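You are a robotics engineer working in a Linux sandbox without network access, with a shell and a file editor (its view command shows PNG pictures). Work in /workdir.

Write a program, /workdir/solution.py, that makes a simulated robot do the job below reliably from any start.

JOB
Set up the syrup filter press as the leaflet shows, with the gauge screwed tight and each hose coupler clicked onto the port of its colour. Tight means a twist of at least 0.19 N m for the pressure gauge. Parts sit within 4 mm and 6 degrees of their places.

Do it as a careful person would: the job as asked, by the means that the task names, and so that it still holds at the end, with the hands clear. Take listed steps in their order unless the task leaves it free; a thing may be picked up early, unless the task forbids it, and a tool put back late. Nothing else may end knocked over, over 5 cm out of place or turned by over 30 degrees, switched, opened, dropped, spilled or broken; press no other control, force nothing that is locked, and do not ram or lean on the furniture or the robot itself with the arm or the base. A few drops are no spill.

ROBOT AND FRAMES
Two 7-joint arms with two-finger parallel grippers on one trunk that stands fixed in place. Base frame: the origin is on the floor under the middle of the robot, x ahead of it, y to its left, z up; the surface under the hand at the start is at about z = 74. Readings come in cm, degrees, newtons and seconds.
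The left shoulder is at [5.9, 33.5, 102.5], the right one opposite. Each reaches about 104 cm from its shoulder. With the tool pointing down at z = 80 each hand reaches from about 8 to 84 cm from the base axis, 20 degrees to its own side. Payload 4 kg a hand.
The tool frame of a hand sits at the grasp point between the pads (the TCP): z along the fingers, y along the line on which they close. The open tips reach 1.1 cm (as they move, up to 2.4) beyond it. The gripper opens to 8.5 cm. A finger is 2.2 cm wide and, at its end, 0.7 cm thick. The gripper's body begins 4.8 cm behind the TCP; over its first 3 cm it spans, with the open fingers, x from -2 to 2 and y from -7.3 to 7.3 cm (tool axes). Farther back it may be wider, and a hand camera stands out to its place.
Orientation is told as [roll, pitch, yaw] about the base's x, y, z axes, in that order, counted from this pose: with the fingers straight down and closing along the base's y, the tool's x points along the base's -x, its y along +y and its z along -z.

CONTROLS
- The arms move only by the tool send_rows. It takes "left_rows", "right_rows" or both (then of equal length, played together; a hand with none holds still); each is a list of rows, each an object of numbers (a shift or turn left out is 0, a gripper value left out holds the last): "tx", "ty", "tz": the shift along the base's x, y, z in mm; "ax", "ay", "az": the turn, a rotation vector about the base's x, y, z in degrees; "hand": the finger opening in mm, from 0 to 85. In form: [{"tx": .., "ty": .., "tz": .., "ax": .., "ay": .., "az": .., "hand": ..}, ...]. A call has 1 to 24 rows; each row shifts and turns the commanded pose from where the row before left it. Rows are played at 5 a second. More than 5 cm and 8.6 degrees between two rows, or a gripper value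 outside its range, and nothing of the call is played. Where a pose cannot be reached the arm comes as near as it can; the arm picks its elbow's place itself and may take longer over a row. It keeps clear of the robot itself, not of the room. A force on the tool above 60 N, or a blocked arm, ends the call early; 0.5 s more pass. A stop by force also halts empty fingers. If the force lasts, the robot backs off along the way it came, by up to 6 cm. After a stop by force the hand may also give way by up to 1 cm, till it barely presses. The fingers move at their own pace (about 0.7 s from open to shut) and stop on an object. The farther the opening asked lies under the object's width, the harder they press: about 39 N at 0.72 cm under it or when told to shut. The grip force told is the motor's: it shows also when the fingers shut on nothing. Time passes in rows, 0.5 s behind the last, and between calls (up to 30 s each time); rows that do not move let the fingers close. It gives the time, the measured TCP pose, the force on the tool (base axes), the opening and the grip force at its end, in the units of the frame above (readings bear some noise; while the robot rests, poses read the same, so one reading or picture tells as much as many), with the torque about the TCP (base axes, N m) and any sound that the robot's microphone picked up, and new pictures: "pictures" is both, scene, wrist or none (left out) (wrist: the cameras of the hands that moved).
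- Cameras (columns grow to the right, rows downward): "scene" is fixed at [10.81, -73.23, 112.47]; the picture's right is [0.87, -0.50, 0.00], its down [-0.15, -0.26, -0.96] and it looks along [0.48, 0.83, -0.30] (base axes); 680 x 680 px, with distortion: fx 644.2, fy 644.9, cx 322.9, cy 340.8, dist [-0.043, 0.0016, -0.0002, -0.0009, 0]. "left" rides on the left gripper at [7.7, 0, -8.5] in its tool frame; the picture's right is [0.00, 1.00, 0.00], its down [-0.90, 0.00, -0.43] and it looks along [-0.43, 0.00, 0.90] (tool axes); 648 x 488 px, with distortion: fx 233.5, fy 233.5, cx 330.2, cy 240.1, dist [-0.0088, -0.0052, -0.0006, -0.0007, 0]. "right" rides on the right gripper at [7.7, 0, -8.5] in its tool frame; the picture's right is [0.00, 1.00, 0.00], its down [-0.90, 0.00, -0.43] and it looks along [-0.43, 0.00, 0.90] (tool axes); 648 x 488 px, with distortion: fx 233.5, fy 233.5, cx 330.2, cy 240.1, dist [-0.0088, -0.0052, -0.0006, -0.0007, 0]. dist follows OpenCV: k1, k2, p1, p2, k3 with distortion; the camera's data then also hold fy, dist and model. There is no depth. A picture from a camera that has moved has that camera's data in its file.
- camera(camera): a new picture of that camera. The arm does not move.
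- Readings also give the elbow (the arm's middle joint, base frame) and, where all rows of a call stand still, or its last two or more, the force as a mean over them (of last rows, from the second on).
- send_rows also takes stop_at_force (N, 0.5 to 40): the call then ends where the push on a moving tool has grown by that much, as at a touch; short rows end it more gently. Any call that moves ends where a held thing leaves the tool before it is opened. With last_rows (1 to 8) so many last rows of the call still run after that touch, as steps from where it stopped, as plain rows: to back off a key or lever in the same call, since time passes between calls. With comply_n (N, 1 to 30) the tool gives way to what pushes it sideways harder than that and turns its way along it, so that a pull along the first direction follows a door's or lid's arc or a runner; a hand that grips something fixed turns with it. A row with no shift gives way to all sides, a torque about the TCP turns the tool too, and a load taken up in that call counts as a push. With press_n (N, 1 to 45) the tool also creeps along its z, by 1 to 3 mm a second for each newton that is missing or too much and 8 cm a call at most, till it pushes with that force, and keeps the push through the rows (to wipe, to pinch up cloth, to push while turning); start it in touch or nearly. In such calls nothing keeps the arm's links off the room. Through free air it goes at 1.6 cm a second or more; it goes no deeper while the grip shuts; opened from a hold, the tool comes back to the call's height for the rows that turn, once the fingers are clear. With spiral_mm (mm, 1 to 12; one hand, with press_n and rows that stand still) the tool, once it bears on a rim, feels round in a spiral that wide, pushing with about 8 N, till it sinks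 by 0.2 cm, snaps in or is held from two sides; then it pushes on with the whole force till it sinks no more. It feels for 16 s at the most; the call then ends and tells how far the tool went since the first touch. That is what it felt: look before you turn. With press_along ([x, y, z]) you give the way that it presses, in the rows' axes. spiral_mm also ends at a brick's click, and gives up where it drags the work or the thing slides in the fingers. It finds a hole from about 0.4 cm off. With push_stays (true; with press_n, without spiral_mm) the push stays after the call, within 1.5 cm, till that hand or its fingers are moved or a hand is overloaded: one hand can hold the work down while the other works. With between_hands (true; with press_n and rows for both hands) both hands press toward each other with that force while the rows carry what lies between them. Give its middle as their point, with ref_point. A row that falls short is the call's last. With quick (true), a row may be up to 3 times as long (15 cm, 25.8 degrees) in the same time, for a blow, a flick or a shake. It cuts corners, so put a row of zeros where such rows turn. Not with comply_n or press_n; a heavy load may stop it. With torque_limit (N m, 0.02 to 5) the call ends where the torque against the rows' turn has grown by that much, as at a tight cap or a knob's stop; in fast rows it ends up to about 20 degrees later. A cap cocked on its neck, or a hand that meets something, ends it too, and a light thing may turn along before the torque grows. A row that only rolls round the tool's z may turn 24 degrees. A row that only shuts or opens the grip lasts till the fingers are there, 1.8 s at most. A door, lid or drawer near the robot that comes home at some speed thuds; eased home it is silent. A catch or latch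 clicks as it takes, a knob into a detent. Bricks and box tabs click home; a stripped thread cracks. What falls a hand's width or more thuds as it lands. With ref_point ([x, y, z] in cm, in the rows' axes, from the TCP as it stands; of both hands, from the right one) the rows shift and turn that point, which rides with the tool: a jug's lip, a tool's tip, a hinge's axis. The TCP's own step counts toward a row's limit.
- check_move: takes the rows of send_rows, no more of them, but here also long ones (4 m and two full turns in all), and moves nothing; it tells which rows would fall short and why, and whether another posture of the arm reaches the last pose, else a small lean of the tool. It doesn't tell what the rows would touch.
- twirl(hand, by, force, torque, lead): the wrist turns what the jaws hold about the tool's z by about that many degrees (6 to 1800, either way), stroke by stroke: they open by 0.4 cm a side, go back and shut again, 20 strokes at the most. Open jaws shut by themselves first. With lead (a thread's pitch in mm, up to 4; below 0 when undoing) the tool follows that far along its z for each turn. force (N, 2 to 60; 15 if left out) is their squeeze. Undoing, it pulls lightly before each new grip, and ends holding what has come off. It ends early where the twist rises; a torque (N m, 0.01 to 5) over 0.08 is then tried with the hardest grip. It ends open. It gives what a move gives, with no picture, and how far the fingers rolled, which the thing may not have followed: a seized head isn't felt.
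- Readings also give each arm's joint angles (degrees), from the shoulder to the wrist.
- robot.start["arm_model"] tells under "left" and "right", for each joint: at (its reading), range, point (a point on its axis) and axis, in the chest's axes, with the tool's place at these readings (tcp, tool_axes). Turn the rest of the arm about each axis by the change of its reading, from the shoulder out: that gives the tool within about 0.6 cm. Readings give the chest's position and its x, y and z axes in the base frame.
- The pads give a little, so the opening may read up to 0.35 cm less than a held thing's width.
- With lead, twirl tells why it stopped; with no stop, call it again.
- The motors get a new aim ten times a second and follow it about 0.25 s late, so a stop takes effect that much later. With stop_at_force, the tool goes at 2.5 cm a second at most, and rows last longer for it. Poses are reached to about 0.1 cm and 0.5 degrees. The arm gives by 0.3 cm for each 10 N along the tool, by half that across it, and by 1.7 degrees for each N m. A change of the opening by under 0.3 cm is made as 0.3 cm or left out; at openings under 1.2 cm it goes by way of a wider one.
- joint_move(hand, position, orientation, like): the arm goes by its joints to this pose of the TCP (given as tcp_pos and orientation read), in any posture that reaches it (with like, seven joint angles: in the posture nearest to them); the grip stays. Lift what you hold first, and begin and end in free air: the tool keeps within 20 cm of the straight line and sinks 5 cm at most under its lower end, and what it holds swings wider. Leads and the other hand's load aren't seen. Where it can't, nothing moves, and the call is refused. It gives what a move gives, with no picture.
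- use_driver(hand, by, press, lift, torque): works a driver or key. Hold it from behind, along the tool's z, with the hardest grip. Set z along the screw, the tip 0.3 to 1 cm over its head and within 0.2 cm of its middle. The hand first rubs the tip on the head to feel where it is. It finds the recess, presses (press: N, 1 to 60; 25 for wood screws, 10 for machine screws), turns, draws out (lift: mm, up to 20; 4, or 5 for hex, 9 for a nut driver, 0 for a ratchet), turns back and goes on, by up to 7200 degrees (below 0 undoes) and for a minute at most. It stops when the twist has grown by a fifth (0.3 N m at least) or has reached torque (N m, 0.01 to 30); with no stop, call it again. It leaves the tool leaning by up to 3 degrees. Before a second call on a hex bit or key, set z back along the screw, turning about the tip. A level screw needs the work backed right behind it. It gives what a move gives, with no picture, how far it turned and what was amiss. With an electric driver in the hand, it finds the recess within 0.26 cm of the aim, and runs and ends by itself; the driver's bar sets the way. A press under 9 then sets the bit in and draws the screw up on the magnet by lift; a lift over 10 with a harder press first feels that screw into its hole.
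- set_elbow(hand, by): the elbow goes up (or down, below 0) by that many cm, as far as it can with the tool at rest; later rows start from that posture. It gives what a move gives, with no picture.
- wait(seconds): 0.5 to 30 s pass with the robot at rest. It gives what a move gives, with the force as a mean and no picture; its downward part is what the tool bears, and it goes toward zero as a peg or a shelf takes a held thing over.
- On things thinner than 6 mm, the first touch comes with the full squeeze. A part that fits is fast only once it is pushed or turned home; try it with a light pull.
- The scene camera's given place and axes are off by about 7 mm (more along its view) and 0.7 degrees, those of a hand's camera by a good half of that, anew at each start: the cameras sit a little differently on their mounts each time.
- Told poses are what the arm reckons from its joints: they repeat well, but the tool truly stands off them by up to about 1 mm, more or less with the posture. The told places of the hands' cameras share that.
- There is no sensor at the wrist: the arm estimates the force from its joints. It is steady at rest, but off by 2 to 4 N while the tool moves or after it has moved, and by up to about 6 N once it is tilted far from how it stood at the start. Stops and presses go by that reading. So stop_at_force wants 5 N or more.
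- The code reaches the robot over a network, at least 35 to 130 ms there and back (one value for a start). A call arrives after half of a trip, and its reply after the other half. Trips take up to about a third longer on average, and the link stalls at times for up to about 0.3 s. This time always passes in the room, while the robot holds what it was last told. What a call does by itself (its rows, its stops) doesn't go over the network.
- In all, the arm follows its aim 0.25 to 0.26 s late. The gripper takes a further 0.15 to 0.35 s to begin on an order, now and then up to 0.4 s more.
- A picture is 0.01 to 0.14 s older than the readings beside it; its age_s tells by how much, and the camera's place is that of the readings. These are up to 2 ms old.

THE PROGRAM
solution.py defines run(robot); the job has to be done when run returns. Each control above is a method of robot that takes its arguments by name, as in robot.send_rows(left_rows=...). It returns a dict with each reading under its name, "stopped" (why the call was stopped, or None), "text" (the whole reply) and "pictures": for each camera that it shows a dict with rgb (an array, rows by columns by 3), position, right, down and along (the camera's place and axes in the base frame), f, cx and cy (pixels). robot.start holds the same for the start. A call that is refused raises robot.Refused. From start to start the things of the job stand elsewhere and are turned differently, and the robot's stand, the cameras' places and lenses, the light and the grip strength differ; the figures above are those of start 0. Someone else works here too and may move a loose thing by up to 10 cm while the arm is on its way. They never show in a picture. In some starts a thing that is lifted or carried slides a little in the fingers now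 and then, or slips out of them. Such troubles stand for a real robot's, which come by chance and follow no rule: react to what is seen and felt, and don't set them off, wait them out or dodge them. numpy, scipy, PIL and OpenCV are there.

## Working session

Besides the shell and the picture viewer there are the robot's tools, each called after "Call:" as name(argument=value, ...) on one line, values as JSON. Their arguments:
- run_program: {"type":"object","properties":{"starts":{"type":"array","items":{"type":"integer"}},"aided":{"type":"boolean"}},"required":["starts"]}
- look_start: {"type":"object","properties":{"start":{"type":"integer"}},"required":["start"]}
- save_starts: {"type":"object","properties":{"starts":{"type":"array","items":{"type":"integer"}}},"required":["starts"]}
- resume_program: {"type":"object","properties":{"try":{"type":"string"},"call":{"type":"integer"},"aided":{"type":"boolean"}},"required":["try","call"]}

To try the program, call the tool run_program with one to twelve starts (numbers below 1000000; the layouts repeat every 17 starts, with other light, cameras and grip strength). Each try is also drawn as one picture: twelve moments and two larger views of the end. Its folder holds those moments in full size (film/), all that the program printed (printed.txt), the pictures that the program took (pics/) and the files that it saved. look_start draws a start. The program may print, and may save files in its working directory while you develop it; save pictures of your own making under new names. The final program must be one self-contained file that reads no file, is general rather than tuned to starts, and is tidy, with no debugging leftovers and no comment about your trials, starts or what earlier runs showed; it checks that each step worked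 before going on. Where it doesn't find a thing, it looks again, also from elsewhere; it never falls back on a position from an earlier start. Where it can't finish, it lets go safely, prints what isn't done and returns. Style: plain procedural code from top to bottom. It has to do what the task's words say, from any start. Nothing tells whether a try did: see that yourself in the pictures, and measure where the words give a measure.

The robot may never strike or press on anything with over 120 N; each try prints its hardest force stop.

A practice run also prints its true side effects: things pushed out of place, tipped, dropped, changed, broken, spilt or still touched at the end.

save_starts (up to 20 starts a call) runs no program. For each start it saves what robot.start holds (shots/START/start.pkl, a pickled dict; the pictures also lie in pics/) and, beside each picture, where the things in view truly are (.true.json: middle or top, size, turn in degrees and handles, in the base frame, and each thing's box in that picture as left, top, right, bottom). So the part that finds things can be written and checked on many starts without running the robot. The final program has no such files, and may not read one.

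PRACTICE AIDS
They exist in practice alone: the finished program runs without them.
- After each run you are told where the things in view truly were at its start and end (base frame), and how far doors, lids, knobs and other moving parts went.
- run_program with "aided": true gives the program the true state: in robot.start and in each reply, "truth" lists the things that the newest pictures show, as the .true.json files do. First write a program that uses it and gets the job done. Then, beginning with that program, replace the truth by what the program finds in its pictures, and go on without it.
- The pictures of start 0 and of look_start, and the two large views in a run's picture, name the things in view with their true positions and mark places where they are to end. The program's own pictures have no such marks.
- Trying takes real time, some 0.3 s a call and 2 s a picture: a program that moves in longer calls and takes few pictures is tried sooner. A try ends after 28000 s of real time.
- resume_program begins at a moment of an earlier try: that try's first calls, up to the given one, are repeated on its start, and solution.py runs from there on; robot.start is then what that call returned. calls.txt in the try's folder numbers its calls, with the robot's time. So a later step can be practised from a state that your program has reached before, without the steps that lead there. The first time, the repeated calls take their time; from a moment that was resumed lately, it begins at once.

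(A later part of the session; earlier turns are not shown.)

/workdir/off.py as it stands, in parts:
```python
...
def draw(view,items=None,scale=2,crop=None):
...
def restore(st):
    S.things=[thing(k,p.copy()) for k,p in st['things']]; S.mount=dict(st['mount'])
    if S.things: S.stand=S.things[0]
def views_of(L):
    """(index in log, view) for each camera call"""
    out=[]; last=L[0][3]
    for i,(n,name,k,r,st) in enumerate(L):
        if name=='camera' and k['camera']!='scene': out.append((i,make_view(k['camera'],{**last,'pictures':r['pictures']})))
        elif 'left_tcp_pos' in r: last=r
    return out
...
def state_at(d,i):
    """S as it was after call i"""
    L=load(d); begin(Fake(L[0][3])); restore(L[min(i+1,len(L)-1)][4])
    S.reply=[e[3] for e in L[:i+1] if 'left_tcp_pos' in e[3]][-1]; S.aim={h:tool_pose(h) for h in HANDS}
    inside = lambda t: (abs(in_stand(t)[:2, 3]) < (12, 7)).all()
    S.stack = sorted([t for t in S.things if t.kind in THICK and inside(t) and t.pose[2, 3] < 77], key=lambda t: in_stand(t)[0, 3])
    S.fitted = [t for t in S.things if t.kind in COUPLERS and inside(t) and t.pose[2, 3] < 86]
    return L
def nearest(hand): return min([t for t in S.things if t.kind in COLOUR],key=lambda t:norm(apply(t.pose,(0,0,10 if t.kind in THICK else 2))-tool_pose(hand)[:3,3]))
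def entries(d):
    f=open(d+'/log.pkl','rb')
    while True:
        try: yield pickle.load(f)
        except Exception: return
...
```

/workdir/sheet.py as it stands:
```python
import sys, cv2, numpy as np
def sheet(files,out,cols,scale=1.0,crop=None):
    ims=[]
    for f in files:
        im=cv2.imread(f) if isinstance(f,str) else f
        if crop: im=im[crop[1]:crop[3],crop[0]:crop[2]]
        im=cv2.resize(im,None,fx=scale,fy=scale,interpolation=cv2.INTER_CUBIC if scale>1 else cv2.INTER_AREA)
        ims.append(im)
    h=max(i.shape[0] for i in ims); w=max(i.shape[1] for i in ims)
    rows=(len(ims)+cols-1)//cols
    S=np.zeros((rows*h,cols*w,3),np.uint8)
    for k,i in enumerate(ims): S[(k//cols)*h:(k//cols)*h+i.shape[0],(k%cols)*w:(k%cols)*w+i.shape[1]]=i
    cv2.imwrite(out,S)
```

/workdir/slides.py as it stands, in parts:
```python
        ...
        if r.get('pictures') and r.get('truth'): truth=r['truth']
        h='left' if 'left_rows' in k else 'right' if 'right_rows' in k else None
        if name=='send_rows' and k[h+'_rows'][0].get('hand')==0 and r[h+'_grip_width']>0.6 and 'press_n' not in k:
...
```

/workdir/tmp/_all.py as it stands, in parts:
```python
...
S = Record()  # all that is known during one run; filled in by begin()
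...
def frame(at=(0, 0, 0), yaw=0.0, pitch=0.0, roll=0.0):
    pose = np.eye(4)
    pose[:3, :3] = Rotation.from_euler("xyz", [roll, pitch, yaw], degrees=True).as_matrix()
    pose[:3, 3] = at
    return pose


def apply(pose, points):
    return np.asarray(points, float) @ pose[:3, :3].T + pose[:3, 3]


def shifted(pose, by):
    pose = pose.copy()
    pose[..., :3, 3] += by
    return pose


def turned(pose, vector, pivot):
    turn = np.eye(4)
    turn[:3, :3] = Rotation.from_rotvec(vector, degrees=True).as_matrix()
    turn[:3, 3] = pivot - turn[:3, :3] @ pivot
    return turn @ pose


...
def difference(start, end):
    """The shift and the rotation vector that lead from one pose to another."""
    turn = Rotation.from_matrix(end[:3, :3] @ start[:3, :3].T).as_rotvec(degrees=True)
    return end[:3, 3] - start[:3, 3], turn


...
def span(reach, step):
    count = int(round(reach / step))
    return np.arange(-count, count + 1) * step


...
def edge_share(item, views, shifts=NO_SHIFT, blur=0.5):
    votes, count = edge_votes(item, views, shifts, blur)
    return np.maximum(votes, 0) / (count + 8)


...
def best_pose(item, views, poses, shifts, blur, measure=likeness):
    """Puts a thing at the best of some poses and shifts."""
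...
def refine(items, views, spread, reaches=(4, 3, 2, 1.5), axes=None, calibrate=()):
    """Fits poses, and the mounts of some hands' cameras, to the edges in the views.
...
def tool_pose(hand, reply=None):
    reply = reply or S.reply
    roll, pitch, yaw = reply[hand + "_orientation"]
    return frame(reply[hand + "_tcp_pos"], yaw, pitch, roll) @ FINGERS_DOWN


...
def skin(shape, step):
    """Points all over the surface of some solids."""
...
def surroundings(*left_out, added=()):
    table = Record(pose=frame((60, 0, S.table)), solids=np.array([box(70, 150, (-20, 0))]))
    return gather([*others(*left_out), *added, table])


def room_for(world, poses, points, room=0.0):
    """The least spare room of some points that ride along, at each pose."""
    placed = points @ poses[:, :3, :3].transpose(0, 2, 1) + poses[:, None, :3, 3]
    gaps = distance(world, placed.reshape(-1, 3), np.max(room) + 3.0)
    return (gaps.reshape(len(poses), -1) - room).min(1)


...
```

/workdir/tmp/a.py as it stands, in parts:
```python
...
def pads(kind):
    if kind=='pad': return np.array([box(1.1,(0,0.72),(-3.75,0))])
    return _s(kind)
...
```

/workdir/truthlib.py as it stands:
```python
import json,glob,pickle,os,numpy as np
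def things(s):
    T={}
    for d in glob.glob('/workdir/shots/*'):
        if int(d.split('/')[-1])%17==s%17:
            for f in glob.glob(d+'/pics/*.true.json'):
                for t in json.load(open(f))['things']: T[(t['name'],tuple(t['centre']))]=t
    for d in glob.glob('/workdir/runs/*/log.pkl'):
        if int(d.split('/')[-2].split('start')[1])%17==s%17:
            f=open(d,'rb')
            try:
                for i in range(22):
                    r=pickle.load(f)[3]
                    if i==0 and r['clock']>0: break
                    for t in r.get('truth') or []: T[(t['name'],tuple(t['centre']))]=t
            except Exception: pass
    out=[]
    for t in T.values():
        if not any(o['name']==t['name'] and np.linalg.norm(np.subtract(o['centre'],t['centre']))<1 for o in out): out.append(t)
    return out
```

View /workdir/tmp/s.png

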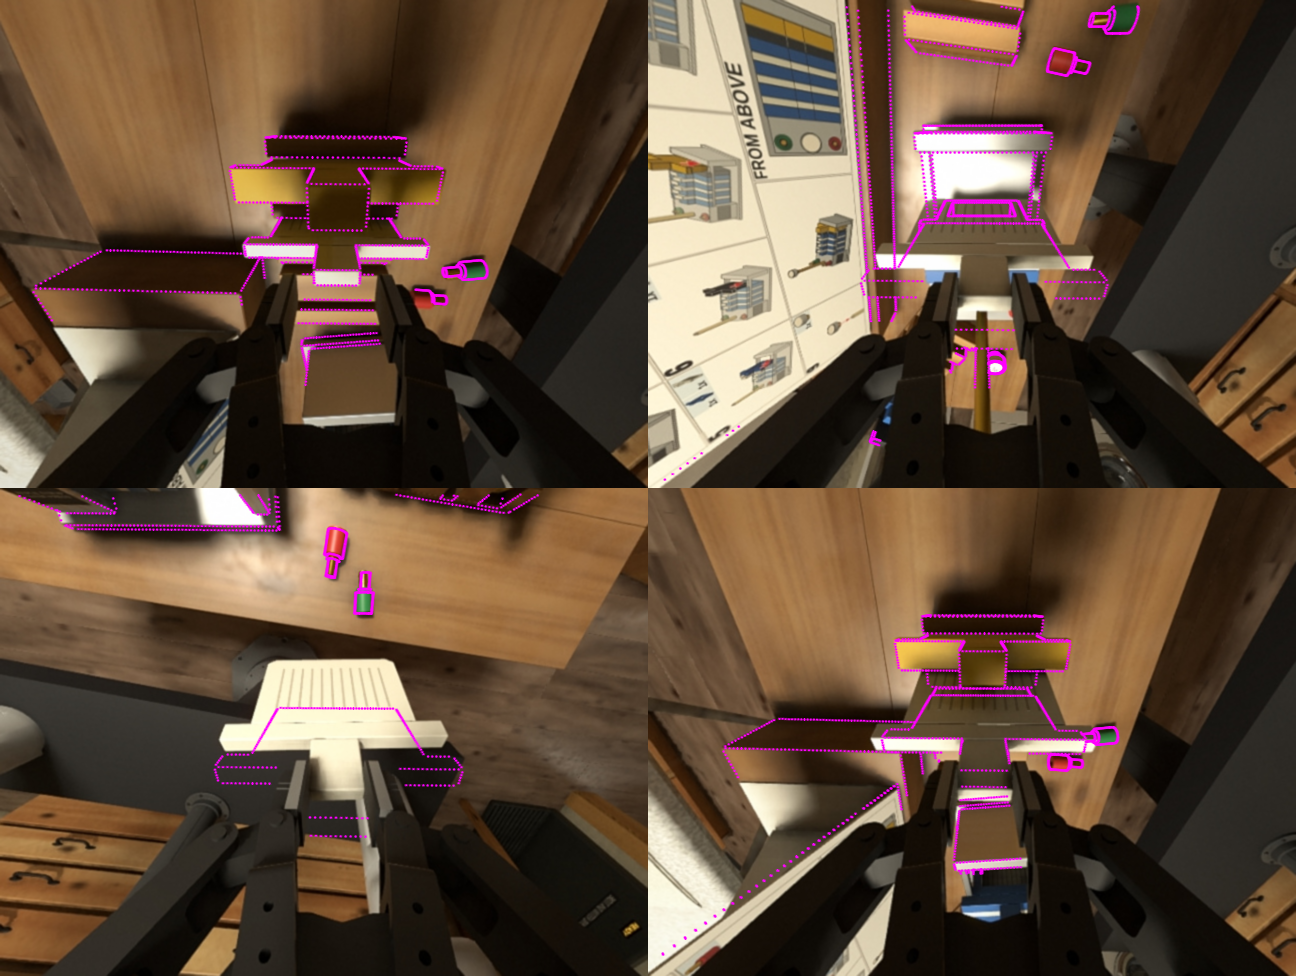

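```bash
cd /workdir && cat src/d_plan.py
```

```text
# ---------------------------------------------------------------- choosing a grip

APPROACH, LIFT, OPEN_BY = 5.0, 6.0, 1.2
DIRECT = 2.0  # a way that costs more is worse than laying the part down and gripping it anew
ANYWHERE_ELSE = 12.0  # the cost of a rest from which the part will have to be laid down once more


def side_grips(base, extra, width, half, heights, floors, overhangs, most_tilt, breadth=None):
    """Grips across a width, along the y of a base frame; the more of the face lies under the pads, the cheaper.

    The face reaches half to either side and over some heights. The pads end at a floor
    height and overhang the edge of the face that is farther from the hand.
    """
    breadth = breadth or half
    face = np.array(list(product(np.linspace(-breadth, breadth, 15), [0], np.linspace(*heights, 25))))
    for tilt, floor, overhang in product(span(most_tilt, 10), floors, overhangs):
        sine, cosine = np.sin(np.radians(min(abs(tilt), 90))), np.cos(np.radians(tilt))
        for side in {np.sign(tilt) or 1, np.sign(tilt) or -1}:
            tips = frame((side * (1.1 * abs(cosine) - half - overhang), 0, floor + 1.1 * sine), 0, tilt)
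            x, _, z = apply(inv(tips), face).T
            covered = (abs(x) < 1.1) & (z > 0) & (z < 3.7)
            area = covered.mean() * 2 * breadth * np.ptp(heights)
            if area > 0.9:
                cost = extra + 1.2 / area + 0.3 * abs(x[covered].mean()) + ((tilt - 10) / 130) ** 2
                tool = backed(base @ tips @ FINGERS_DOWN, tip_reach(width))
                yield Record(tool=tool, width=width, opening=width + OPEN_BY, slack=0.0, cost=cost)


@lru_cache(None)
def grips_on(kind):
    """The tool poses, in a part's frame, by which it is best held."""
    if kind in THICK:
        floors = (EAR_TOP + 0.3, TALL["frame"] + 0.25, TALL["waffle"] + 0.25)
        tab = (EAR_TOP, TALL[kind]), floors, (-0.25, 0.25, 0.75, 1.25, 1.75), 90
        return [*side_grips(frame(), 0, TAB_WIDTH, THICK[kind] / 2, *tab),
                *side_grips(frame(yaw=90), 0.4, THICK[kind], TAB_WIDTH / 2, *tab)]
    if kind in COUPLERS:
        return [*side_grips(frame(), 0, 2 * COUPLER_RADIUS, COUPLER_RADIUS, (0, 2.4), (0.3,), (-0.25, -0.8), 140, 0.5)]
    return [*side_grips(frame(), 0, GAUGE_WIDTH, 0.85, (1.35, 3.0), (0.6, 1.1), (0.25, 0.5, 0.8), 150, 0.5)]


def rim_grips(kind):
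    """Yields grips on the ears, sides and foot of a plate, and on a frame's bars, for when its tab is out of reach."""
    half, ear = THICK[kind] / 2, frame((0, 0, (EAR_LOW + EAR_TOP) / 2), roll=-90)
    yield from side_grips(ear, 1, EAR_TOP - EAR_LOW, half, (5.45, 7.2), (5.7,), (-0.25, 0.25, 0.75), 90)
    upper, lower = [(5.45, 6.3, -90), (7.2, 8.75, -90), (4.5, EAR_TOP, 0)], [(5.45, 2, -90), (0, 0, 180), (4, 0, 180)]
    for y, z, roll in upper + lower * (kind != "wedge"):
        rim = frame((0, y, z), roll=roll) @ frame(yaw=90)
        yield from side_grips(rim, 1, THICK[kind], 1.5, (-2.5, 0), (-2.5,), (0,), 50)
    bars = [(4.83, 4.6, 0, 1.25), (0, 0.65, 90, 1.3), (2.8, 8.15, 90, 2.5)] * (kind == "frame")
    for (y, z, yaw, width), pitch in product(bars, (90, -90)):
        face = frame((0, y, z), pitch=pitch) @ frame(yaw=yaw)
        yield from side_grips(face, 0.8, width, 1.1, (-half, half), (0.3 - half,), (0,), 40)


def pinch_pose(width, middle, flip, roll, tilt, depth, along, aside):
    """A tool pose across a coupler's axis, or from end to end where the width is its length."""
    if width == COUPLER_LENGTH:
        tips = frame((0, along, middle), pitch=90 + tilt / 4) @ frame((0, 0, -depth), 90 + flip)
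    else:
        tips = frame((0, 0, middle + along), pitch=90 + tilt) @ frame((0, aside, -depth), flip)
    return backed(frame(yaw=roll) @ tips @ FINGERS_DOWN, tip_reach(width))


def pinches(part):
    """Yields the roomiest finger tip grips on a coupler that lies in a corner, by a random search."""
    random, top = np.random.default_rng(0), heading(part.pose[2, :2])
    body = Record(pose=part.pose, solids=part.solids[:2])
    low, high = np.array([[top - 50, -60, 0.3, -0.6, -0.3], [top + 50, 60, 0.9, 0.6, 0.3]])
    styles = (2 * COUPLER_RADIUS, 1.2), (BARB_WIDTH, 4.3), (COUPLER_LENGTH, COUPLER_LENGTH / 2)
    for (width, middle), hand, flip in product(styles, HANDS, (0, 180)):
        world = surroundings(part, added=[body] * (width == BARB_WIDTH))
        trials = random.uniform(low, high, (150, 5))
        for scatter in (0.15, 0.1, 0.06, 0.04, 0.02, 0):
            tools = np.array([pinch_pose(width, middle, flip, *trial) for trial in trials])
            placed = part.pose @ tools
            room = np.min([clearance(hand, placed, gap, world) for gap in (width, width + 0.9)], 0)
            hardest = strain(hand, np.array([placed, backed(placed, APPROACH), shifted(placed, LIFT * UP)])).max(0)
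            costs = (3.0 - 4 * np.minimum(room, 0.3) - trials[:, 2] + abs(trials[:, 3:]) @ (0.3, 1)
                     + 20 * np.maximum(hardest - 0.9, 0))
            best = np.argsort(costs)[:10]
            jitter = random.normal(size=(60, 5)) * (high - low) * scatter
            trials = np.vstack([trials[best], np.clip(trials[random.choice(best, 60)] + jitter, low, high)])
        if room[best[0]] > -0.5:
            yield Record(tool=tools[best[0]], width=width, opening=width + 0.9, cost=costs[best[0]],
                         slack=max(0.05 - room[best[0]], 0))


def symmetries(kind):
    return np.array([frame(yaw=yaw) for yaw in range(0, 360, 180 if kind in THICK else 15)])


def effort(hand, tools, slack=0.0):
    """The cost of the hardest among some tool poses (last axis); infinite out of reach."""
    most = strain(hand, tools).max(-1)
    return np.where(most <= 1 + slack / 2, 0.7 * most ** 2, np.inf)


def with_retreat(tools):
    """Adds the poses by which the open hand leaves the last of some tool poses."""
    last = tools[..., -1:, :, :]
    return np.concatenate([tools, backed(last, APPROACH / 2), backed(last, APPROACH)], -3)


def unobstructed(hand, options, costs, width, opening, world, slack):
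    """Which rows of tool poses are within reach and, but for some slack, touch nothing."""
    left = np.flatnonzero(np.isfinite(costs))
    for keys, gap in ((np.s_[-3:-2], width), (np.s_[-3:], opening), (np.s_[:-3], width)):
        if len(left):
            spare = clearance(hand, options[left, keys].reshape(-1, 4, 4), gap, world)
            left = left[spare.reshape(len(left), -1).min(1) >= -slack]
    return left


def plans(part, goals, most=20.0, grips=None):
    """Yields ways to take a part and set it at one of the goals, the cheapest first, up to a cost."""
    world, turns, grips = surroundings(part), symmetries(part.kind), grips or grips_on(part.kind)
    tools = np.array([grip.tool for grip in grips])[:, None, None]
    taking = np.array([shifted(part.pose, LIFT * UP), part.pose])
    keys = [with_retreat(way @ turns[:, None] @ tools) for way in [taking] + [goal.way for goal in goals]]
    efforts = {hand: [effort(hand, options) for options in keys] for hand in HANDS}
    queue = [(grip.cost + goal.cost + efforts[hand][0][g].min() + efforts[hand][n][g].min(), hand, g, n, ())
             for hand, (g, grip), (n, goal) in product(HANDS, enumerate(grips), enumerate(goals, 1))]

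    @lru_cache(None)
    def free(hand, g, n):
        return unobstructed(hand, keys[n][g], efforts[hand][n][g], grips[g].width, grips[g].opening,
                            goals[n - 1].world if n else world, grips[g].slack)

    heapify(queue)
    while queue and queue[0][0] < most:
        cost, hand, g, n, checked = heappop(queue)
        grip, goal = grips[g], goals[n - 1]
        if checked:
            yield Record(hand=hand, grip=grip, tool=turns[checked[0]] @ grip.tool, goal=goal, cost=cost)
        elif len(free(hand, g, 0)) and len(free(hand, g, n)):
            firsts, lasts = free(hand, g, 0), free(hand, g, n)
            swing = (posture(hand, keys[0][g][firsts, 0]).joints[:, None]
                     - posture(hand, keys[n][g][lasts, 0]).joints)
            total = efforts[hand][0][g][firsts, None] + efforts[hand][n][g][lasts] + norm(swing, axis=2) / 1000
            heappush(queue, (grip.cost + goal.cost + total.min(), hand, g, n, (firsts[total.min(1).argmin()],)))


def cheapest(part, goals, most):
    return next((plan.cost for plan in plans(part, goals, most)), np.inf)


def deliveries(hand, part, goals):
    """Yields the tool poses that take a held part to one of the goals, the cheapest first."""
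    now, width = tool_pose(hand), opening_of(hand)
    for slack in (0.1, 0.25, 0.45):
        found = []
        for goal in goals:
            keys = with_retreat(goal.way @ symmetries(part.kind)[:, None] @ inv(part.pose) @ now)
            swing = norm(posture(hand, keys[:, 0]).joints - posture(hand, now).joints, axis=1)
            costs = goal.cost + effort(hand, keys, slack) + np.sqrt(swing) / 25
            found += [(costs[n], keys[n, :-2])
                      for n in unobstructed(hand, keys, costs, width, width + OPEN_BY, goal.world, slack)]
        for _, tools in sorted(found, key=lambda one: one[0])[:2]:
            yield tools


def on_stand(x, y, z, yaw=0.0):
    return S.stand.pose @ frame((x, y, z), yaw)


def in_stand(part):
    return inv(S.stand.pose) @ part.pose


def along_rails(plate):
    return apply(in_stand(plate), (0, 0, EAR_LOW))[0]


def stack_end():
    """Where the plates that hang in the stand end, along its x."""
    return max([HEAD_FACE] + [along_rails(plate) + THICK[plate.kind] / 2 for plate in S.stack])


def stack_place(index):
    """Where the middle of a plate of the closed stack belongs, along the stand's x."""
    return HEAD_FACE + sum(THICK[kind] + 0.01 for kind in STACK[:index]) + THICK[STACK[index]] / 2


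def pushed_stack(face):
    """The plates in the stand as they will be when pushed as far as a face."""
    pushed = []
    for plate in S.stack[::-1]:
        excess = max(along_rails(plate) + THICK[plate.kind] / 2 - face, 0)
        pushed.insert(0, thing(plate.kind, shifted(plate.pose, -excess * S.stand.pose[:3, 0])))
        face -= THICK[plate.kind]
    return pushed


def plate_goal(part, gap):
    """Down behind the stack and along the rails: home, or short of it by a gap, to be gripped anew."""
    half = THICK[part.kind] / 2
    end = stack_end() + gap + half if gap else stack_place(len(S.stack))
    entry = end if gap else min(stack_end() + half + 0.7, (stack_end() + TAIL_FACE) / 2)
    top = PLATE_SEAT + max([EAR_TOP] + [TALL[plate.kind] for plate in S.stack]) + 0.8
    corners = (entry, top), (entry, PLATE_SEAT + 0.25), (end, PLATE_SEAT + 0.25), (end, PLATE_SEAT)
    cost = 0 if not gap else 1.0 + 0.1 * gap if end + half + 0.5 < TAIL_FACE else np.inf
    return Record(way=np.array([on_stand(x, 0, z) for x, z in corners]), cost=cost,
                  world=surroundings(part, *S.stack, added=pushed_stack(end - half)))


def port_pose(kind, height):
    return on_stand(PORT_X, PORT_Y if COLOUR[kind] == "green" else -PORT_Y, height)


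def goals_for(part):
    """Where a part belongs: each goal has the part's way in, a cost, and what is in the way."""
    if part.kind in THICK:
        return [plate_goal(part, gap) for gap in (0, 2.2, 4.0)]
    if part.kind in COUPLERS:
        way = [port_pose(part.kind, PORT_TOP + 2), port_pose(part.kind, PORT_SEAT)]
    else:
        way = [on_stand(PORT_X, 0, z, yaw) for z, yaw in
               ((PIPE_TOP + 2, 0), (PIPE_SEAT, -30), (PIPE_SEAT, 30), (PIPE_SEAT, 0))]
    return [Record(way=np.array(way), cost=0, world=surroundings(part))]


def seat_of(part):
    return goals_for(part)[0].way[-1]


def free_spots(part, count):
    """Roomy places on the table, well away from its edges."""
    spots = S.stand.pose[:3, 3] + level_shifts(44, 1)
    outside, near = off_table(spots), (S.stand.pose[:3, 3] + part.pose[:3, 3]) / 2
    merit = (distance(gather(others(part)), spots + 3 * UP, 9.0) - 0.04 * norm(spots - near, axis=1)
             - np.where(outside < 0, 0.3 * np.maximum(outside + 4, 0), np.inf))
    for _ in range(count):
        best = spots[merit.argmax()]
        merit[norm(spots - best, axis=1) < 10] = -np.inf
        yield best


def grounded(kind, turn):
    """The pose of a part, so turned, that rests on the origin."""
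    points = apply(turn, skin(solids(kind), 0.5))
    return shifted(turn, -np.r_[points[:, :2].mean(0), points[:, 2].min()])


def resting_poses(kind, spot):
    """The ways in which a part can be left at a spot of the table."""
    turns = [frame()] * (kind == "gauge") + [frame(yaw=yaw, pitch=90) for yaw in range(0, 360, 30)]
    return [shifted(grounded(kind, turn), spot) for turn in turns]


def rest_goal(part, pose, cost=0.0):
    return Record(way=np.array([shifted(pose, LIFT * UP), shifted(pose, 0.1 * UP)]), cost=cost, world=surroundings(part))


def layovers(part, most):
    """Goals at which a part can be left to be gripped anew, each with the cost of bringing it on from there."""
    found, present, goals = [], part.pose, goals_for(part)
    rolls = (0, SIDEWAYS, -SIDEWAYS) if part.kind in THICK else ()
    groups = [(-0.2, [part.slot @ grounded(part.kind, frame(roll=roll)) for roll in rolls])]
    groups += [(0.8, resting_poses(part.kind, spot)) for spot in free_spots(part, 5)]
    for room, poses in groups:
        for part.pose in poses if sum(goal.cost < ANYWHERE_ELSE - 2 for goal in found) < 8 else ():
            if room_for(gather(others(part)), part.pose[None], skin(part.solids, 1.0))[0] > room:
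                upright = [goal for goal in found if lean(goal.way[-1]) < 80]
                onward = min(cheapest(part, goals, most), 0.5 + cheapest(part, upright, 2 * most))
                far = 0.02 * norm(difference(present, part.pose)[0])
                found.append(rest_goal(part, part.pose, min(onward + far, ANYWHERE_ELSE - far)))
    part.pose = present
    return found
```

```bash
cd /workdir && ./py - <<'E'
from off import *
L=state_at('runs/025_start69',128); V=dict(views_of(L)); restore(L[129][4]); S.reply=L[128][3]
p=nearest('right'); P0=p.pose; pads=tool_pose('right')@frame((0,0,1.2)); ims=[]
held0=inv(tool_pose('right'))@P0
for i in (129,148):
    v=V[i]; T=v.gripper.pose; P0=T@held0; pads=T@frame((0,0,1.2))
    poses=[turned(P0,a*pads[:3,1],pads[:3,3]) for a in span(40,2)]
    sh=np.array([x*pads[:3,0]+z*pads[:3,2] for x in span(1,0.1) for z in np.arange(0,3.5,0.1)])
    best_pose(p,[v],poses,sh,1.0,evidence); refine([p],[v],(0.1,0.1,0.1,0.7,1.5,0.7),(4,3,2),pads)
    print(i,edge_share(p,[v]),'top in tool',apply(inv(T)@p.pose,(0,0,13)),'was',apply(held0,(0,0,13)),pads[:3,:3].T@difference(P0,p.pose)[1])
    ims.append(draw(v,[p],scale=1))
sheet(ims,'tmp/s.png',2)
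rows=L[128][2]['right_rows']; pos=np.array(L[126][3]['right_tcp_pos'])
T=tool_pose('right',L[126][3]); W=surroundings(p)
for r in rows:
    T=shifted(turned(T,[r.get(k,0) for k in('ax','ay','az')],T[:3,3]),np.array([r.get(k,0) for k in('tx','ty','tz')])/10)
    print(T[:3,3],room_for(W,(T@held0)[None],skin(p.solids,0.5)))
E
python slides.py 2>&1 | tail -5; cat slides.py
```

```text
129 [0.72] top in tool [-0.65 -0.    1.38] was [-0.74 -0.02 -0.96] [-0.24  8.02  0.19]
148 [0.62] top in tool [-1.29  0.    1.8 ] was [-0.74 -0.02 -0.96] [ 0.74 23.77 -0.73]
[ 54.98 -28.97  92.97] [1.92]
[ 54.98 -28.97  92.97] [1.93]
[ 54.55 -26.94  93.61] [2.57]
[ 54.12 -24.9   94.25] [3.]
[ 53.69 -22.87  94.89] [3.]
[ 53.26 -20.83  95.53] [3.]
[ 52.83 -18.79  96.16] [3.]
[ 52.4  -16.76  96.8 ] [3.]
[ 51.96 -14.72  97.44] [3.]
[ 51.53 -12.69  98.08] [3.]
[ 51.1  -10.65  98.72] [2.46]
[50.67 -8.62 99.36] [2.52]
[ 50.24  -6.58 100.  ] [3.]
[ 49.81  -4.54 100.63] [3.]
[ 49.38  -2.51 101.27] [3.]
[ 48.95  -0.47 101.91] [2.37]
[ 48.95  -0.47 101.91] [2.37]
[ 48.95  -0.47 101.91] [2.37]
"""for every pick: how the part really moved in the fingers, and when it slipped out"""
import sys
from off import *
def entries(d):
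    f=open(d+'/log.pkl','rb')
    while True:
        try: yield pickle.load(f)
        except Exception: return
for d in [x for a in sys.argv[1:] for x in sorted(glob.glob('/workdir/runs/'+a))]:
    out=[]; truth=[]; held=None
    for n,name,k,r,st in entries(d):
        if 'left_tcp_pos' in r: rr=r
        if r.get('pictures') and r.get('truth'): truth=r['truth']
        h='left' if 'left_rows' in k else 'right' if 'right_rows' in k else None
        if name=='send_rows' and k[h+'_rows'][0].get('hand')==0 and r[h+'_grip_width']>0.6 and 'press_n' not in k:
            T=tool_pose(h,r); c=[t for t in truth if t['name'] in ('filter frame','waffle plate','end plate','closing wedge','pressure gauge','hose coupler')]
            t=min(c,key=lambda t:norm((apply(T,(0,0,1.5))-t['centre'])*[1,1,.3]))
            if T[2,3]<99: held=[h,t['name'],apply(inv(T),t['centre']),r['clock']]; out.append(' '+t['name'].split()[0][0].replace('p','G').replace('h','C').replace('c','W'))
        elif name=='send_rows' and held and 'left the tool' in str(r['stopped']):
            out.append('[OUT #%d %.1fs]'%(n,r['clock']-held[3])); held=None
        elif name=='send_rows' and held and h==held[0] and 'hand' in k[h+'_rows'][0]: held=None
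        elif name=='camera' and held:
            T=tool_pose(held[0],rr); c=[apply(inv(T),t['centre']) for t in truth if t['name']==held[1]]
            if c:
                c=min(c,key=lambda c:norm(c-held[2]))
                if norm((c-held[2])[[0,2]])>0.27: out.append('(#%d x%.1f z%.1f)'%(n,*(c-held[2])[[0,2]]))
                held[2]=c
    print(d.split('/')[-1],''.join(out))
```

View /workdir/tmp/s.png

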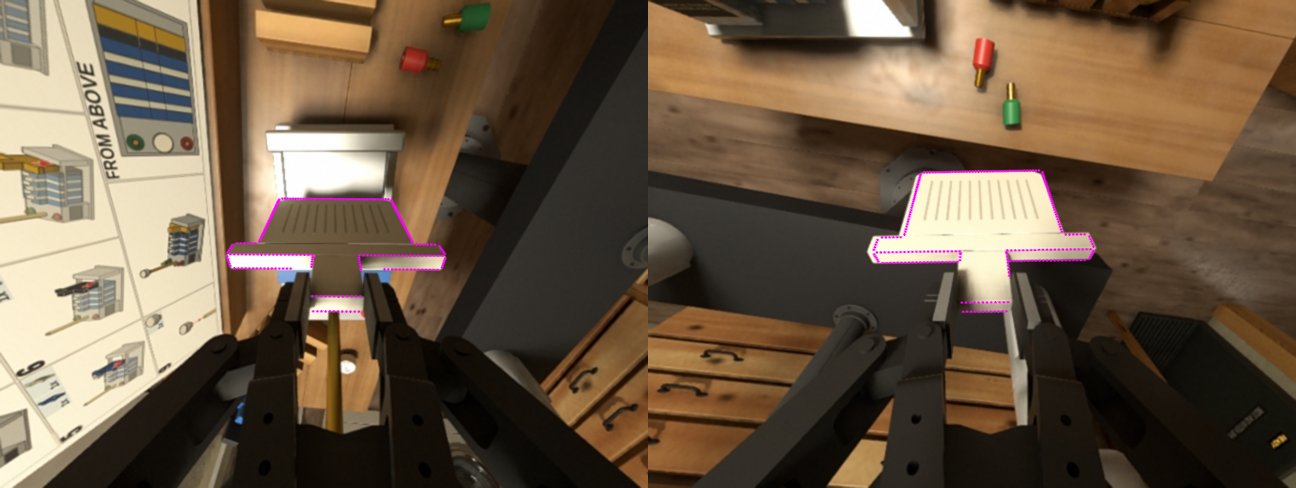

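```bash
cd /workdir && grep -E '#1(4[1-9]|50) ' runs/025_start69/printed.txt | cut -c1-330; python slides.py '018*' '019*' '020*' '024*' 2>&1 | cut -c1-250
```

```text
   #141 306.4 send_ r  [49.04, -0.42, 101.91] [-0.5, 0.2, 100.8] F [-0.6, -0.3, -0.7] T [-0.02, -0.06, -0.07] w 3.0 q [47, 33, 18, 67, -10, 81, -109]
   #143 310.7 send_ r  [54.92, -28.83, 93.53] [-0.5, -0.5, 93.9] F [-3.2, 0.2, 12.2] T [0.7, -0.17, 0.01] w 3.0 q [18, 30, 21, 88, -13, 63, -80]
   #145 315.0 send_ r  [41.79, -28.35, 92.48] [-0.7, 0.7, -176.4] F [-1.1, -0.8, -1.7] T [0.09, -0.12, -0.05] w 3.0 q [7, 15, 0, 113, -1, 51, -2]
   #147 318.1 send_ r  [26.77, -20.24, 102.09] [-0.2, 0.3, -168.9] F [-0.9, 0.2, -0.2] T [0.01, -0.18, -0.01] w 3.0 q [19, -7, -11, 118, -2, 69, -18]
   #148 camera right
   #150 322.5 send_ r  [54.98, -28.77, 93.02] [0.0, -1.5, 93.9] F [-2.6, 0.4, 6.5] T [0.33, 0.33, 0.02] w 3.0 q [11, 31, 11, 88, -8, 62, -84]
018_start31  f(#27 x0.1 z0.4) w f w f(#102 x-0.1 z0.6) w f e(#157 x-0.0 z0.4) W C(#219 x-0.4 z-0.2) C[OUT #236 1.6s] C C C G
018_start32  f w f w[OUT #80 6.3s]
018_start33  f w f w f w f e W C C C C C G G G G G G G G G G G
018_start34  f w f(#64 x-0.1 z0.8) w f w f e W C C C G
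018_start35  f w f w f w f e W C C G
018_start36  f w f w f(#100 x0.1 z0.6) w f(#137 x-0.0 z0.6) e W C C G
018_start37  f[OUT #23 1.8s] f w[OUT #64 1.6s] w(#89 x0.0 z0.4) f w(#126 x0.0 z0.6) f(#145 x0.5 z0.4) w f e W C C G(#313 x-0.0 z0.4)
018_start38  f w f f w w f w f e e W C C C G
018_start39  f w f w(#82 x0.0 z1.0) f(#103 x-0.0 z0.3) w f e(#156 x0.1 z0.4) W C C C G
018_start40  f w f[OUT #60 1.4s] f w[OUT #103 4.1s] w f w f(#183 x0.0 z0.5) e(#200 x0.1 z0.4) W C C C G
018_start41  f w f f w f f w f f e[OUT #188 1.5s] e W C C C G
018_start42  f w f(#63 x0.0 z0.6) w f w f e W(#171 x-0.1 z0.3) W C C G
019_start33  f w f w f w f e W C C C C G
019_start43  f w f w f w f e W C C C C G
019_start44  f w f w f w f e W(#172 x0.0 z0.5) C C C C C G
019_start45  f w f w f(#97 x-0.1 z0.7) w f(#134 x0.0 z0.8) e W C C C G
019_start46  f w f[OUT #61 4.6s]
019_start47  f w f w f w f e W C C G
019_start49  f w f w f[OUT #98 1.3s] f w f[OUT #155 1.6s] f(#179 x-0.1 z0.4) e W C C C C G
019_start50  f(#26 x-0.2 z0.5) w f w f[OUT #91 7.2s]
020_start0  f f w w f f w f f f w f e W C C C G
020_start1  f f w f w w f
020_start10  f w f w f w(#128 x3.0 z-5.6) f w f f f e e e W C C C C C G
020_start12  f f w w w w w w w w w w w w
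020_start14  f f w f f w f f w w w w w w w w w w w w
020_start2  f w f f f(#120 x0.4 z0.7) w w f f f[OUT #236 2.7s] f f w f e
020_start3  f w f w w f
020_start4  f w w f f w w w w f f w f f e e W C C G
020_start5  f f w f f f w
020_start6  f f w w f f w w f w f e W C C C C C C C C C C C C C C C
020_start8  f w w f f w w w f f f f w f e W C C C G
020_start9  f
024_start51  f w f w f w f e W C C C G
024_start52  f w f w f w f e W C C C G
024_start53  f w f w f w f e W C C[OUT #249 1.6s] C C G
024_start54  f w f w f w f e W C C G
024_start55  f w[OUT #45 1.7s] w f f w w f w f e W C C C C G
024_start56  f w f w f w f e W C C G
024_start57  f w f w f w f e W(#194 x0.0 z0.4) C C C C G
024_start58  f w f f w f[OUT #145 1.3s] f f f w(#251 x-0.4 z0.4) f f e(#319 x-0.3 z0.6) W C C C G
024_start59  f w f w f w f e W(#191 x-0.1 z0.5) C C G
024_start60  f w f w f w f e W C C C C G
024_start61  f w f w f w f e W C C C G
024_start62  f w f w f w f e W C C C G
```

```bash
cd /workdir && ./py - <<'E'
from off import *
for n,name,k,r,st in entries('runs/025_start69'):
    if 141<=n<=150:
        rows=k.get('right_rows',[])
        print(n,name,len(rows),np.sum([[r_.get(a,0) for a in ('tx','ty','tz','ax','ay','az')] for r_ in rows],0) if rows else '',r.get('stopped'),r['text'][:200] if name=='check_move' else '')
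E
```

```text
141 send_rows 20 [  0.     0.   111.95   0.     0.     0.  ] None 
142 check_move 17 [  59.15 -284.76  -90.      0.09   -0.03   -6.98] None every row is in reach
143 send_rows 18 [  59.15 -284.76  -90.      0.09   -0.03   -6.98] None 
144 check_move 24 [ -1.42  13.02  -6.65  -0.64  -0.97 179.92] None every row is in reach
145 send_rows 15 [-130.71    6.51   -3.33   -0.32   -0.73   89.96] None 
146 check_move 11 [-150.17   80.56   96.03   -0.84    0.22    7.41] None every row is in reach
147 send_rows 12 [-150.17   80.56   96.03   -0.84    0.22    7.41] None 
148 camera 0  None 
149 check_move 17 [281.78 -86.92 -92.28   1.56   2.05 -97.24] None every row is in reach
150 send_rows 18 [281.78 -86.92 -92.28   1.56   2.05 -97.24] None 
```

```bash
cd /workdir && grep -E '#(40[0-9]|43[0-9]) ' runs/025_start69/printed.txt | cut -c1-420 | head -12; grep -n -B3 'AGAIN red' runs/025_start63/printed.txt | grep camera; cat t_nook.py
```

```text
   #400 782.8 send_ r {'stop_at_force': 7} [45.84, 14.11, 103.72] [0.0, 31.6, -171.3] F [-3.2, -2.4, 0.5] T [0.1, 0.02, 0.12] w 4.16 q [-86, -43, -113, 76, -26, 56, -25] stops so far: 3 stopped in row 6 (right hand): the arm was blocked; the commanded pose is now the measured one
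   #401 783.8 send_ r  [45.84, 14.11, 103.72] [0.0, 31.6, -171.3] F [-3.2, -2.0, 1.9] T [0.08, 0.01, 0.1] w 4.16 q [-87, -42, -114, 76, -25, 56, -26] stops so far: 3
   #402 785.3 send_ r  [45.84, 14.11, 103.73] [0.0, 31.6, -171.3] F [-2.0, -1.4, 2.6] T [0.08, -0.05, 0.1] w 5.21 q [-87, -42, -114, 76, -25, 56, -26] stops so far: 3
   #403 790.0 send_ r  [46.45, 13.94, 103.57] [0.1, 31.6, -33.4] F [-0.9, -2.9, -2.0] T [0.44, 0.04, -0.37] w 5.21 q [-142, -56, -156, 27, -50, 112, 111] stops so far: 3
   #404 791.6 send_ r  [46.53, 14.08, 103.56] [0.3, 31.7, -33.4] F [1.9, -0.4, -1.0] T [0.46, 0.02, -0.35] w 4.16 q [-142, -57, -156, 27, -50, 112, 111] stops so far: 3
   #405 796.4 send_ r {'torque_limit': 0.6} [46.04, 14.12, 103.5] [0.3, 31.8, -165.3] F [3.8, 3.1, 3.2] T [-0.37, -0.3, 0.02] w 4.16 q [-87, -41, -113, 79, -28, 53, -17] right hand out of reach, approached as far as the arm can: row 19 (row 19: the arm would meet the robot's body; short by 0.0 cm and 6.0 degrees) stops so far: 3
   #406 799.1 send_ r  [46.04, 14.17, 103.5] [0.3, 31.7, -175.3] F [2.0, 3.4, 2.6] T [-0.46, -0.48, 0.02] w 4.16 q [-88, -43, -115, 74, -22, 58, -32] stops so far: 3
   #407 801.1 send_ r  [46.04, 14.17, 103.51] [0.3, 31.7, -175.3] F [-3.4, 0.2, 2.6] T [-0.17, -0.32, -0.02] w 5.21 q [-88, -43, -115, 74, -22, 58, -32] stops so far: 3
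   #408 805.9 send_ r  [46.25, 13.91, 103.65] [0.0, 31.3, -33.4] F [-0.5, -1.3, -1.2] T [0.21, -0.01, -0.22] w 5.21 q [-141, -56, -154, 28, -51, 112, 112] stops so far: 3
   #409 807.4 send_ r  [46.43, 14.17, 103.72] [-0.1, 31.4, -33.6] F [4.2, 3.7, -0.9] T [0.09, -0.1, -0.18] w 4.16 q [-142, -57, -154, 26, -51, 113, 111] stops so far: 3
   #430 877.0 send_ r {'torque_limit': 0.6} [45.78, 14.05, 103.71] [0.3, 31.7, -160.6] F [-2.2, -1.4, 4.3] T [0.05, 0.12, -0.01] w 4.19 q [-86, -41, -111, 81, -33, 52, -8] right hand out of reach, approached as far as the arm can: row 18 (row 18: the arm would meet the robot's body; short by 0.0 cm and 3.0 degrees) stops so far: 3
   #431 879.8 send_ r  [45.79, 14.12, 103.71] [0.3, 31.7, -170.6] F [-3.5, -2.4, 5.8] T [0.02, -0.03, 0.0] w 4.19 q [-87, -42, -115, 77, -24, 55, -26] stops so far: 3
380-   #312 camera right
387-   #318 camera right
394-   #324 camera right
427-   #353 camera left
from off import *
for s in map(int,sys.argv[1:]):
    truth_world(s)
    S.ground=cv2.convexHull(np.vstack([apply(t.pose, skin(t.solids, 30)) for t in S.things])[:,:2].astype(np.float32))
    for k in STACK:
        part=[t for t in others(*S.stack) if t.kind==k][0]; part.pose=seat_of(part); S.stack.append(part)
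    part=max([t for t in S.things if t.kind in COUPLERS],key=lambda t:t.pose[0,3]); t0=time.time()
    G=layovers(part,1.8); print(s,'direct',cheapest(part,goals_for(part),20),'plain',cheapest(part,G,20),len(G),round(time.time()-t0))
    P=list(pinches(part)); print('   ',[(round(g.width,1),round(float(g.cost),1),round(float(g.slack),2),round(float(apply(g.tool,(0,0,2))[2]),1)) for g in P])
    print('   ',[describe(p) for p in islice(plans(part,G,grips=P),2)],round(time.time()-t0))
```

```bash
cd /workdir && grep -E '#(3[6-9][0-9]|400) |PLAN gauge' runs/025_start69/printed.txt | sed 's/ T \[[^]]*\]//; s/send_ //; s/right hand out of reach, approached as far as the arm can//' | cut -c1-260; grep -c blocked runs/02[45]*/printed.txt | grep -v ':0'
```

```text
   #360 695.0 l  [43.99, 30.79, 100.0] [3.0, -25.5, -117.0] F [-0.9, 2.0, -0.1] w 2.08 q [-15, 22, -2, 94, -21, 80, -44]
   #361 696.6 l  [38.68, 36.14, 103.98] [0.2, 0.0, -120.3] F [0.1, -0.4, -0.7] w 2.08 q [-7, 4, -1, 104, 0, 72, -54]
   #362 698.5 l  [38.69, 36.14, 103.98] [0.2, 0.0, -120.3] F [-0.1, -0.3, -0.6] w 8.51 q [-7, 4, -1, 104, 0, 72, -54]
   #363 camera left
   #365 702.2 l  [38.02, 35.09, 85.94] [0.1, 0.0, -120.3] F [0.2, 0.0, 0.8] w 8.51 q [-5, 19, -1, 125, 1, 36, -56]
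   #366 camera left
PLAN gauge r4.2/30:0.8
   #368 706.6 l  [35.02, 57.72, 97.93] [0.0, -0.1, -90.1] F [-0.6, -1.3, -0.2] w 8.51 q [-29, 14, 14, 104, -4, 63, -45]
   #369 709.8 l  [32.0, 80.18, 109.91] [0.0, 0.1, -60.1] F [-0.6, -0.2, -0.4] w 8.51 q [-50, 33, 23, 53, -12, 96, -51]
   #371 711.4 r  [32.0, -71.81, 109.91] [-0.1, 0.1, -149.6] F [-0.2, -1.8, 1.0] w 5.31 q [-50, 21, 11, 70, -4, 89, 90]
   #372 715.8 r  [29.61, -36.77, 100.54] [0.3, 10.0, -150.1] F [-2.0, -0.9, 1.6] w 5.31 q [-29, -12, -8, 126, -11, 60, 56]
   #373 717.9 r  [28.61, -22.38, 96.66] [0.2, 14.0, -150.2] F [-0.9, -0.2, 2.5] w 5.31 q [-23, -15, -34, 134, -18, 46, 29]
   #374 720.4 r  [29.96, -7.91, 92.86] [0.3, 17.8, -150.7] F [0.1, -2.6, 2.5] w 5.31 q [-70, -13, -109, 128, -17, 31, 2]
   #375 721.7 set_e r {'by': 30} [29.92, -7.94, 92.88] [0.2, 17.8, -150.7] F [-1.6, -1.5, 2.1] w 5.31 q [-79, -10, -121, 129, -8, 29, -8] : row 1
   #376 726.6 r  [36.69, 35.27, 81.29] [0.2, 29.9, -151.1] F [-0.6, -2.8, 1.2] w 5.31 q [-92, -64, -141, 60, -21, 41, -33]
   #377 728.5 set_e r {'by': 30} [36.65, 35.29, 81.32] [0.1, 29.9, -151.0] F [-0.2, -3.3, 1.1] w 5.31 q [-100, -60, -163, 61, 9, 39, -51] : row 1
   #378 camera right
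   #379 731.6 r {'stop_at_force': 10} [38.83, 36.48, 77.1] [0.0, 29.9, -154.7] F [-2.2, -1.1, 3.0] w 5.31 q [-99, -68, -154, 54, -3, 40, -48]
   #380 733.3 r  [38.84, 36.46, 77.1] [0.0, 29.9, -154.7] F [-2.2, -0.8, 2.6] w 4.16 q [-99, -68, -154, 54, -3, 40, -48]
   #381 735.3 r  [38.85, 36.46, 83.13] [0.0, 29.9, -154.7] F [-2.2, -1.9, 0.9] w 4.16 q [-99, -63, -152, 52, -4, 46, -45]
   #383 738.5 r  [55.4, 25.41, 94.62] [-0.1, 29.9, -162.4] F [-1.8, -1.2, 1.9] w 4.16 q [-114, -54, -150, 50, -9, 54, -31]
   #384 741.5 r  [45.86, 14.44, 106.12] [0.0, 29.9, -169.9] F [-3.7, -0.5, 2.0] w 4.16 q [-100, -33, -141, 72, -1, 57, -40]
   #385 743.2 set_e r {'by': 30} [45.87, 14.45, 106.12] [0.0, 30.0, -169.9] F [-3.1, 0.0, 3.2] w 4.16 q [-116, -29, -170, 73, 19, 58, -53] : row 1
   #386 camera right
   #387 746.8 r  [46.2, 13.93, 106.07] [0.2, 30.6, -85.6] F [-1.6, -1.0, -0.7] w 4.16 q [-142, -30, -173, 72, -33, 66, 72]
   #388 750.9 r {'stop_at_force': 6} [46.14, 13.95, 104.02] [0.2, 30.6, -85.7] F [-0.7, -3.0, 1.3] w 4.16 q [-127, -33, -147, 74, -49, 71, 82] stopped in row 18 (right hand): the force on the tool changed by as much as was asked; the commanded pose now lies on
   #389 754.0 r {'press_n': 6} [45.98, 14.25, 104.06] [-0.4, 30.9, -169.5] F [-2.0, -2.0, 1.0] w 4.16 q [-87, -43, -111, 76, -30, 57, -21] stops so far: 1 stopped in row 13 (right hand): the arm was blocked (arm near the robot's body); the commanded pose is no
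   #390 756.8 r {'stop_at_force': 7} [45.94, 14.15, 104.83] [-0.4, 30.8, -169.4] F [-3.7, -2.2, 2.0] w 4.16 q [-87, -42, -110, 75, -29, 58, -21] stops so far: 1
   #391 758.1 r  [45.98, 14.19, 106.08] [-0.5, 30.8, -169.5] F [-2.9, 0.0, 2.9] w 4.16 q [-87, -42, -110, 74, -29, 60, -21] stops so far: 1
   #393 759.9 r  [45.87, 14.13, 106.05] [0.1, 30.6, -169.7] F [-1.2, -0.1, 1.4] w 4.16 q [-87, -42, -110, 73, -29, 61, -21] stops so far: 1
   #394 762.2 set_e r {'by': 30} [45.85, 14.17, 106.06] [0.0, 30.6, -169.6] F [-1.6, -1.7, 2.2] w 4.16 q [-106, -30, -153, 74, 8, 56, -46] : row 1 stops so far: 1
   #395 camera right
   #396 765.6 r  [46.21, 13.85, 106.18] [0.0, 31.1, -85.6] F [-0.4, -2.6, 1.2] w 4.16 q [-142, -30, -172, 72, -34, 67, 73] stops so far: 1
   #397 770.2 r {'stop_at_force': 6} [46.16, 13.87, 103.99] [0.2, 31.2, -85.6] F [0.6, -1.6, 0.2] w 4.16 q [-130, -32, -152, 74, -47, 69, 82] stops so far: 1 stopped in row 20 (right hand): the force on the tool changed by as much as was asked; the commanded p
   #398 777.9 r {'press_n': 9, 'spiral_mm': 5} [46.31, 13.73, 103.68] [-0.2, 31.4, -86.1] F [-0.1, -2.0, 0.5] w 4.16 q [-129, -33, -151, 75, -48, 70, 82] the right tool went since the first touch: [0.13, -0.15, -0.3] stops so far: 1 stopped in row 8 (right han
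   #399 781.1 r {'press_n': 6} [45.84, 14.11, 103.72] [0.0, 31.6, -171.4] F [-1.0, -1.1, 3.4] w 4.16 q [-86, -43, -113, 76, -26, 56, -25] stops so far: 2 stopped in row 14 (right hand): the arm was blocked (arm near the robot's body); the commanded pose is now
   #400 782.8 r {'stop_at_force': 7} [45.84, 14.11, 103.72] [0.0, 31.6, -171.3] F [-3.2, -2.4, 0.5] w 4.16 q [-86, -43, -113, 76, -26, 56, -25] stops so far: 3 stopped in row 6 (right hand): the arm was blocked; the commanded pose is now the measured one
runs/025_start69/printed.txt:3
```

```bash
cd /workdir && python - <<'E'
import glob,re,numpy as np
for f in sorted(glob.glob('runs/02[45]_start*/printed.txt')):
    Q=[(int(m[1]),eval(m[2])) for m in re.finditer(r'#(\d+) .*? q (\[[^]]*\])',open(f).read())]
    Q=[q for q in Q if q[0]>8]
    n,q=max(Q,key=lambda q:abs(q[1][2])); print(f[5:16],n,q, 'count>45:',sum(abs(q[1][2])>45 for q in Q))
E
```

```text
024_start51 218 [87, 53, 42, 70, 13, 70, -35] count>45: 0
024_start52 292 [-4, 12, -62, 128, 33, 34, -52] count>45: 13
024_start53 240 [-25, 33, 64, 66, -29, 97, -99] count>45: 5
024_start54 237 [69, -25, 68, 101, 23, 90, -4] count>45: 6
024_start55 377 [3, 61, -56, 35, 15, 72, 54] count>45: 27
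024_start56 221 [-18, 44, -62, 126, -27, 13, -53] count>45: 2
024_start57 118 [31, -5, 57, 99, 4, 84, 56] count>45: 6
024_start58 371 [84, 77, 50, 67, 38, 58, 62] count>45: 2
024_start59 271 [44, -10, 54, 113, 9, 73, 7] count>45: 18
024_start60 344 [3, 2, 44, 95, -1, 84, -110] count>45: 0
024_start61 174 [35, -8, 56, 101, 6, 83, -130] count>45: 14
024_start62 173 [40, -6, 67, 99, 6, 84, 57] count>45: 8
025_start63 282 [-18, 61, -60, 48, 0, 75, 78] count>45: 12
025_start64 228 [-13, 25, 65, 77, -22, 91, 75] count>45: 5
025_start65 354 [20, 56, -60, 37, 22, 85, 57] count>45: 19
025_start66 158 [48, 33, 53, 99, -29, 63, 14] count>45: 1
025_start67 169 [-48, 35, -38, 72, -9, 80, 92] count>45: 0
025_start68 296 [-27, 26, 50, 71, -19, 92, -77] count>45: 1
025_start69 387 [-142, -30, -173, 72, -33, 66, 72] count>45: 67
025_start70 239 [-26, 31, 59, 67, -26, 96, -101] count>45: 5
025_start71 231 [59, -17, 69, 100, 16, 86, 8] count>45: 4
025_start72 365 [6, 66, -61, 24, 20, 82, 61] count>45: 24
025_start73 453 [-38, 12, -70, 128, -80, 6, 101] count>45: 24
025_start74 118 [26, -4, 54, 99, 4, 84, 56] count>45: 3
```

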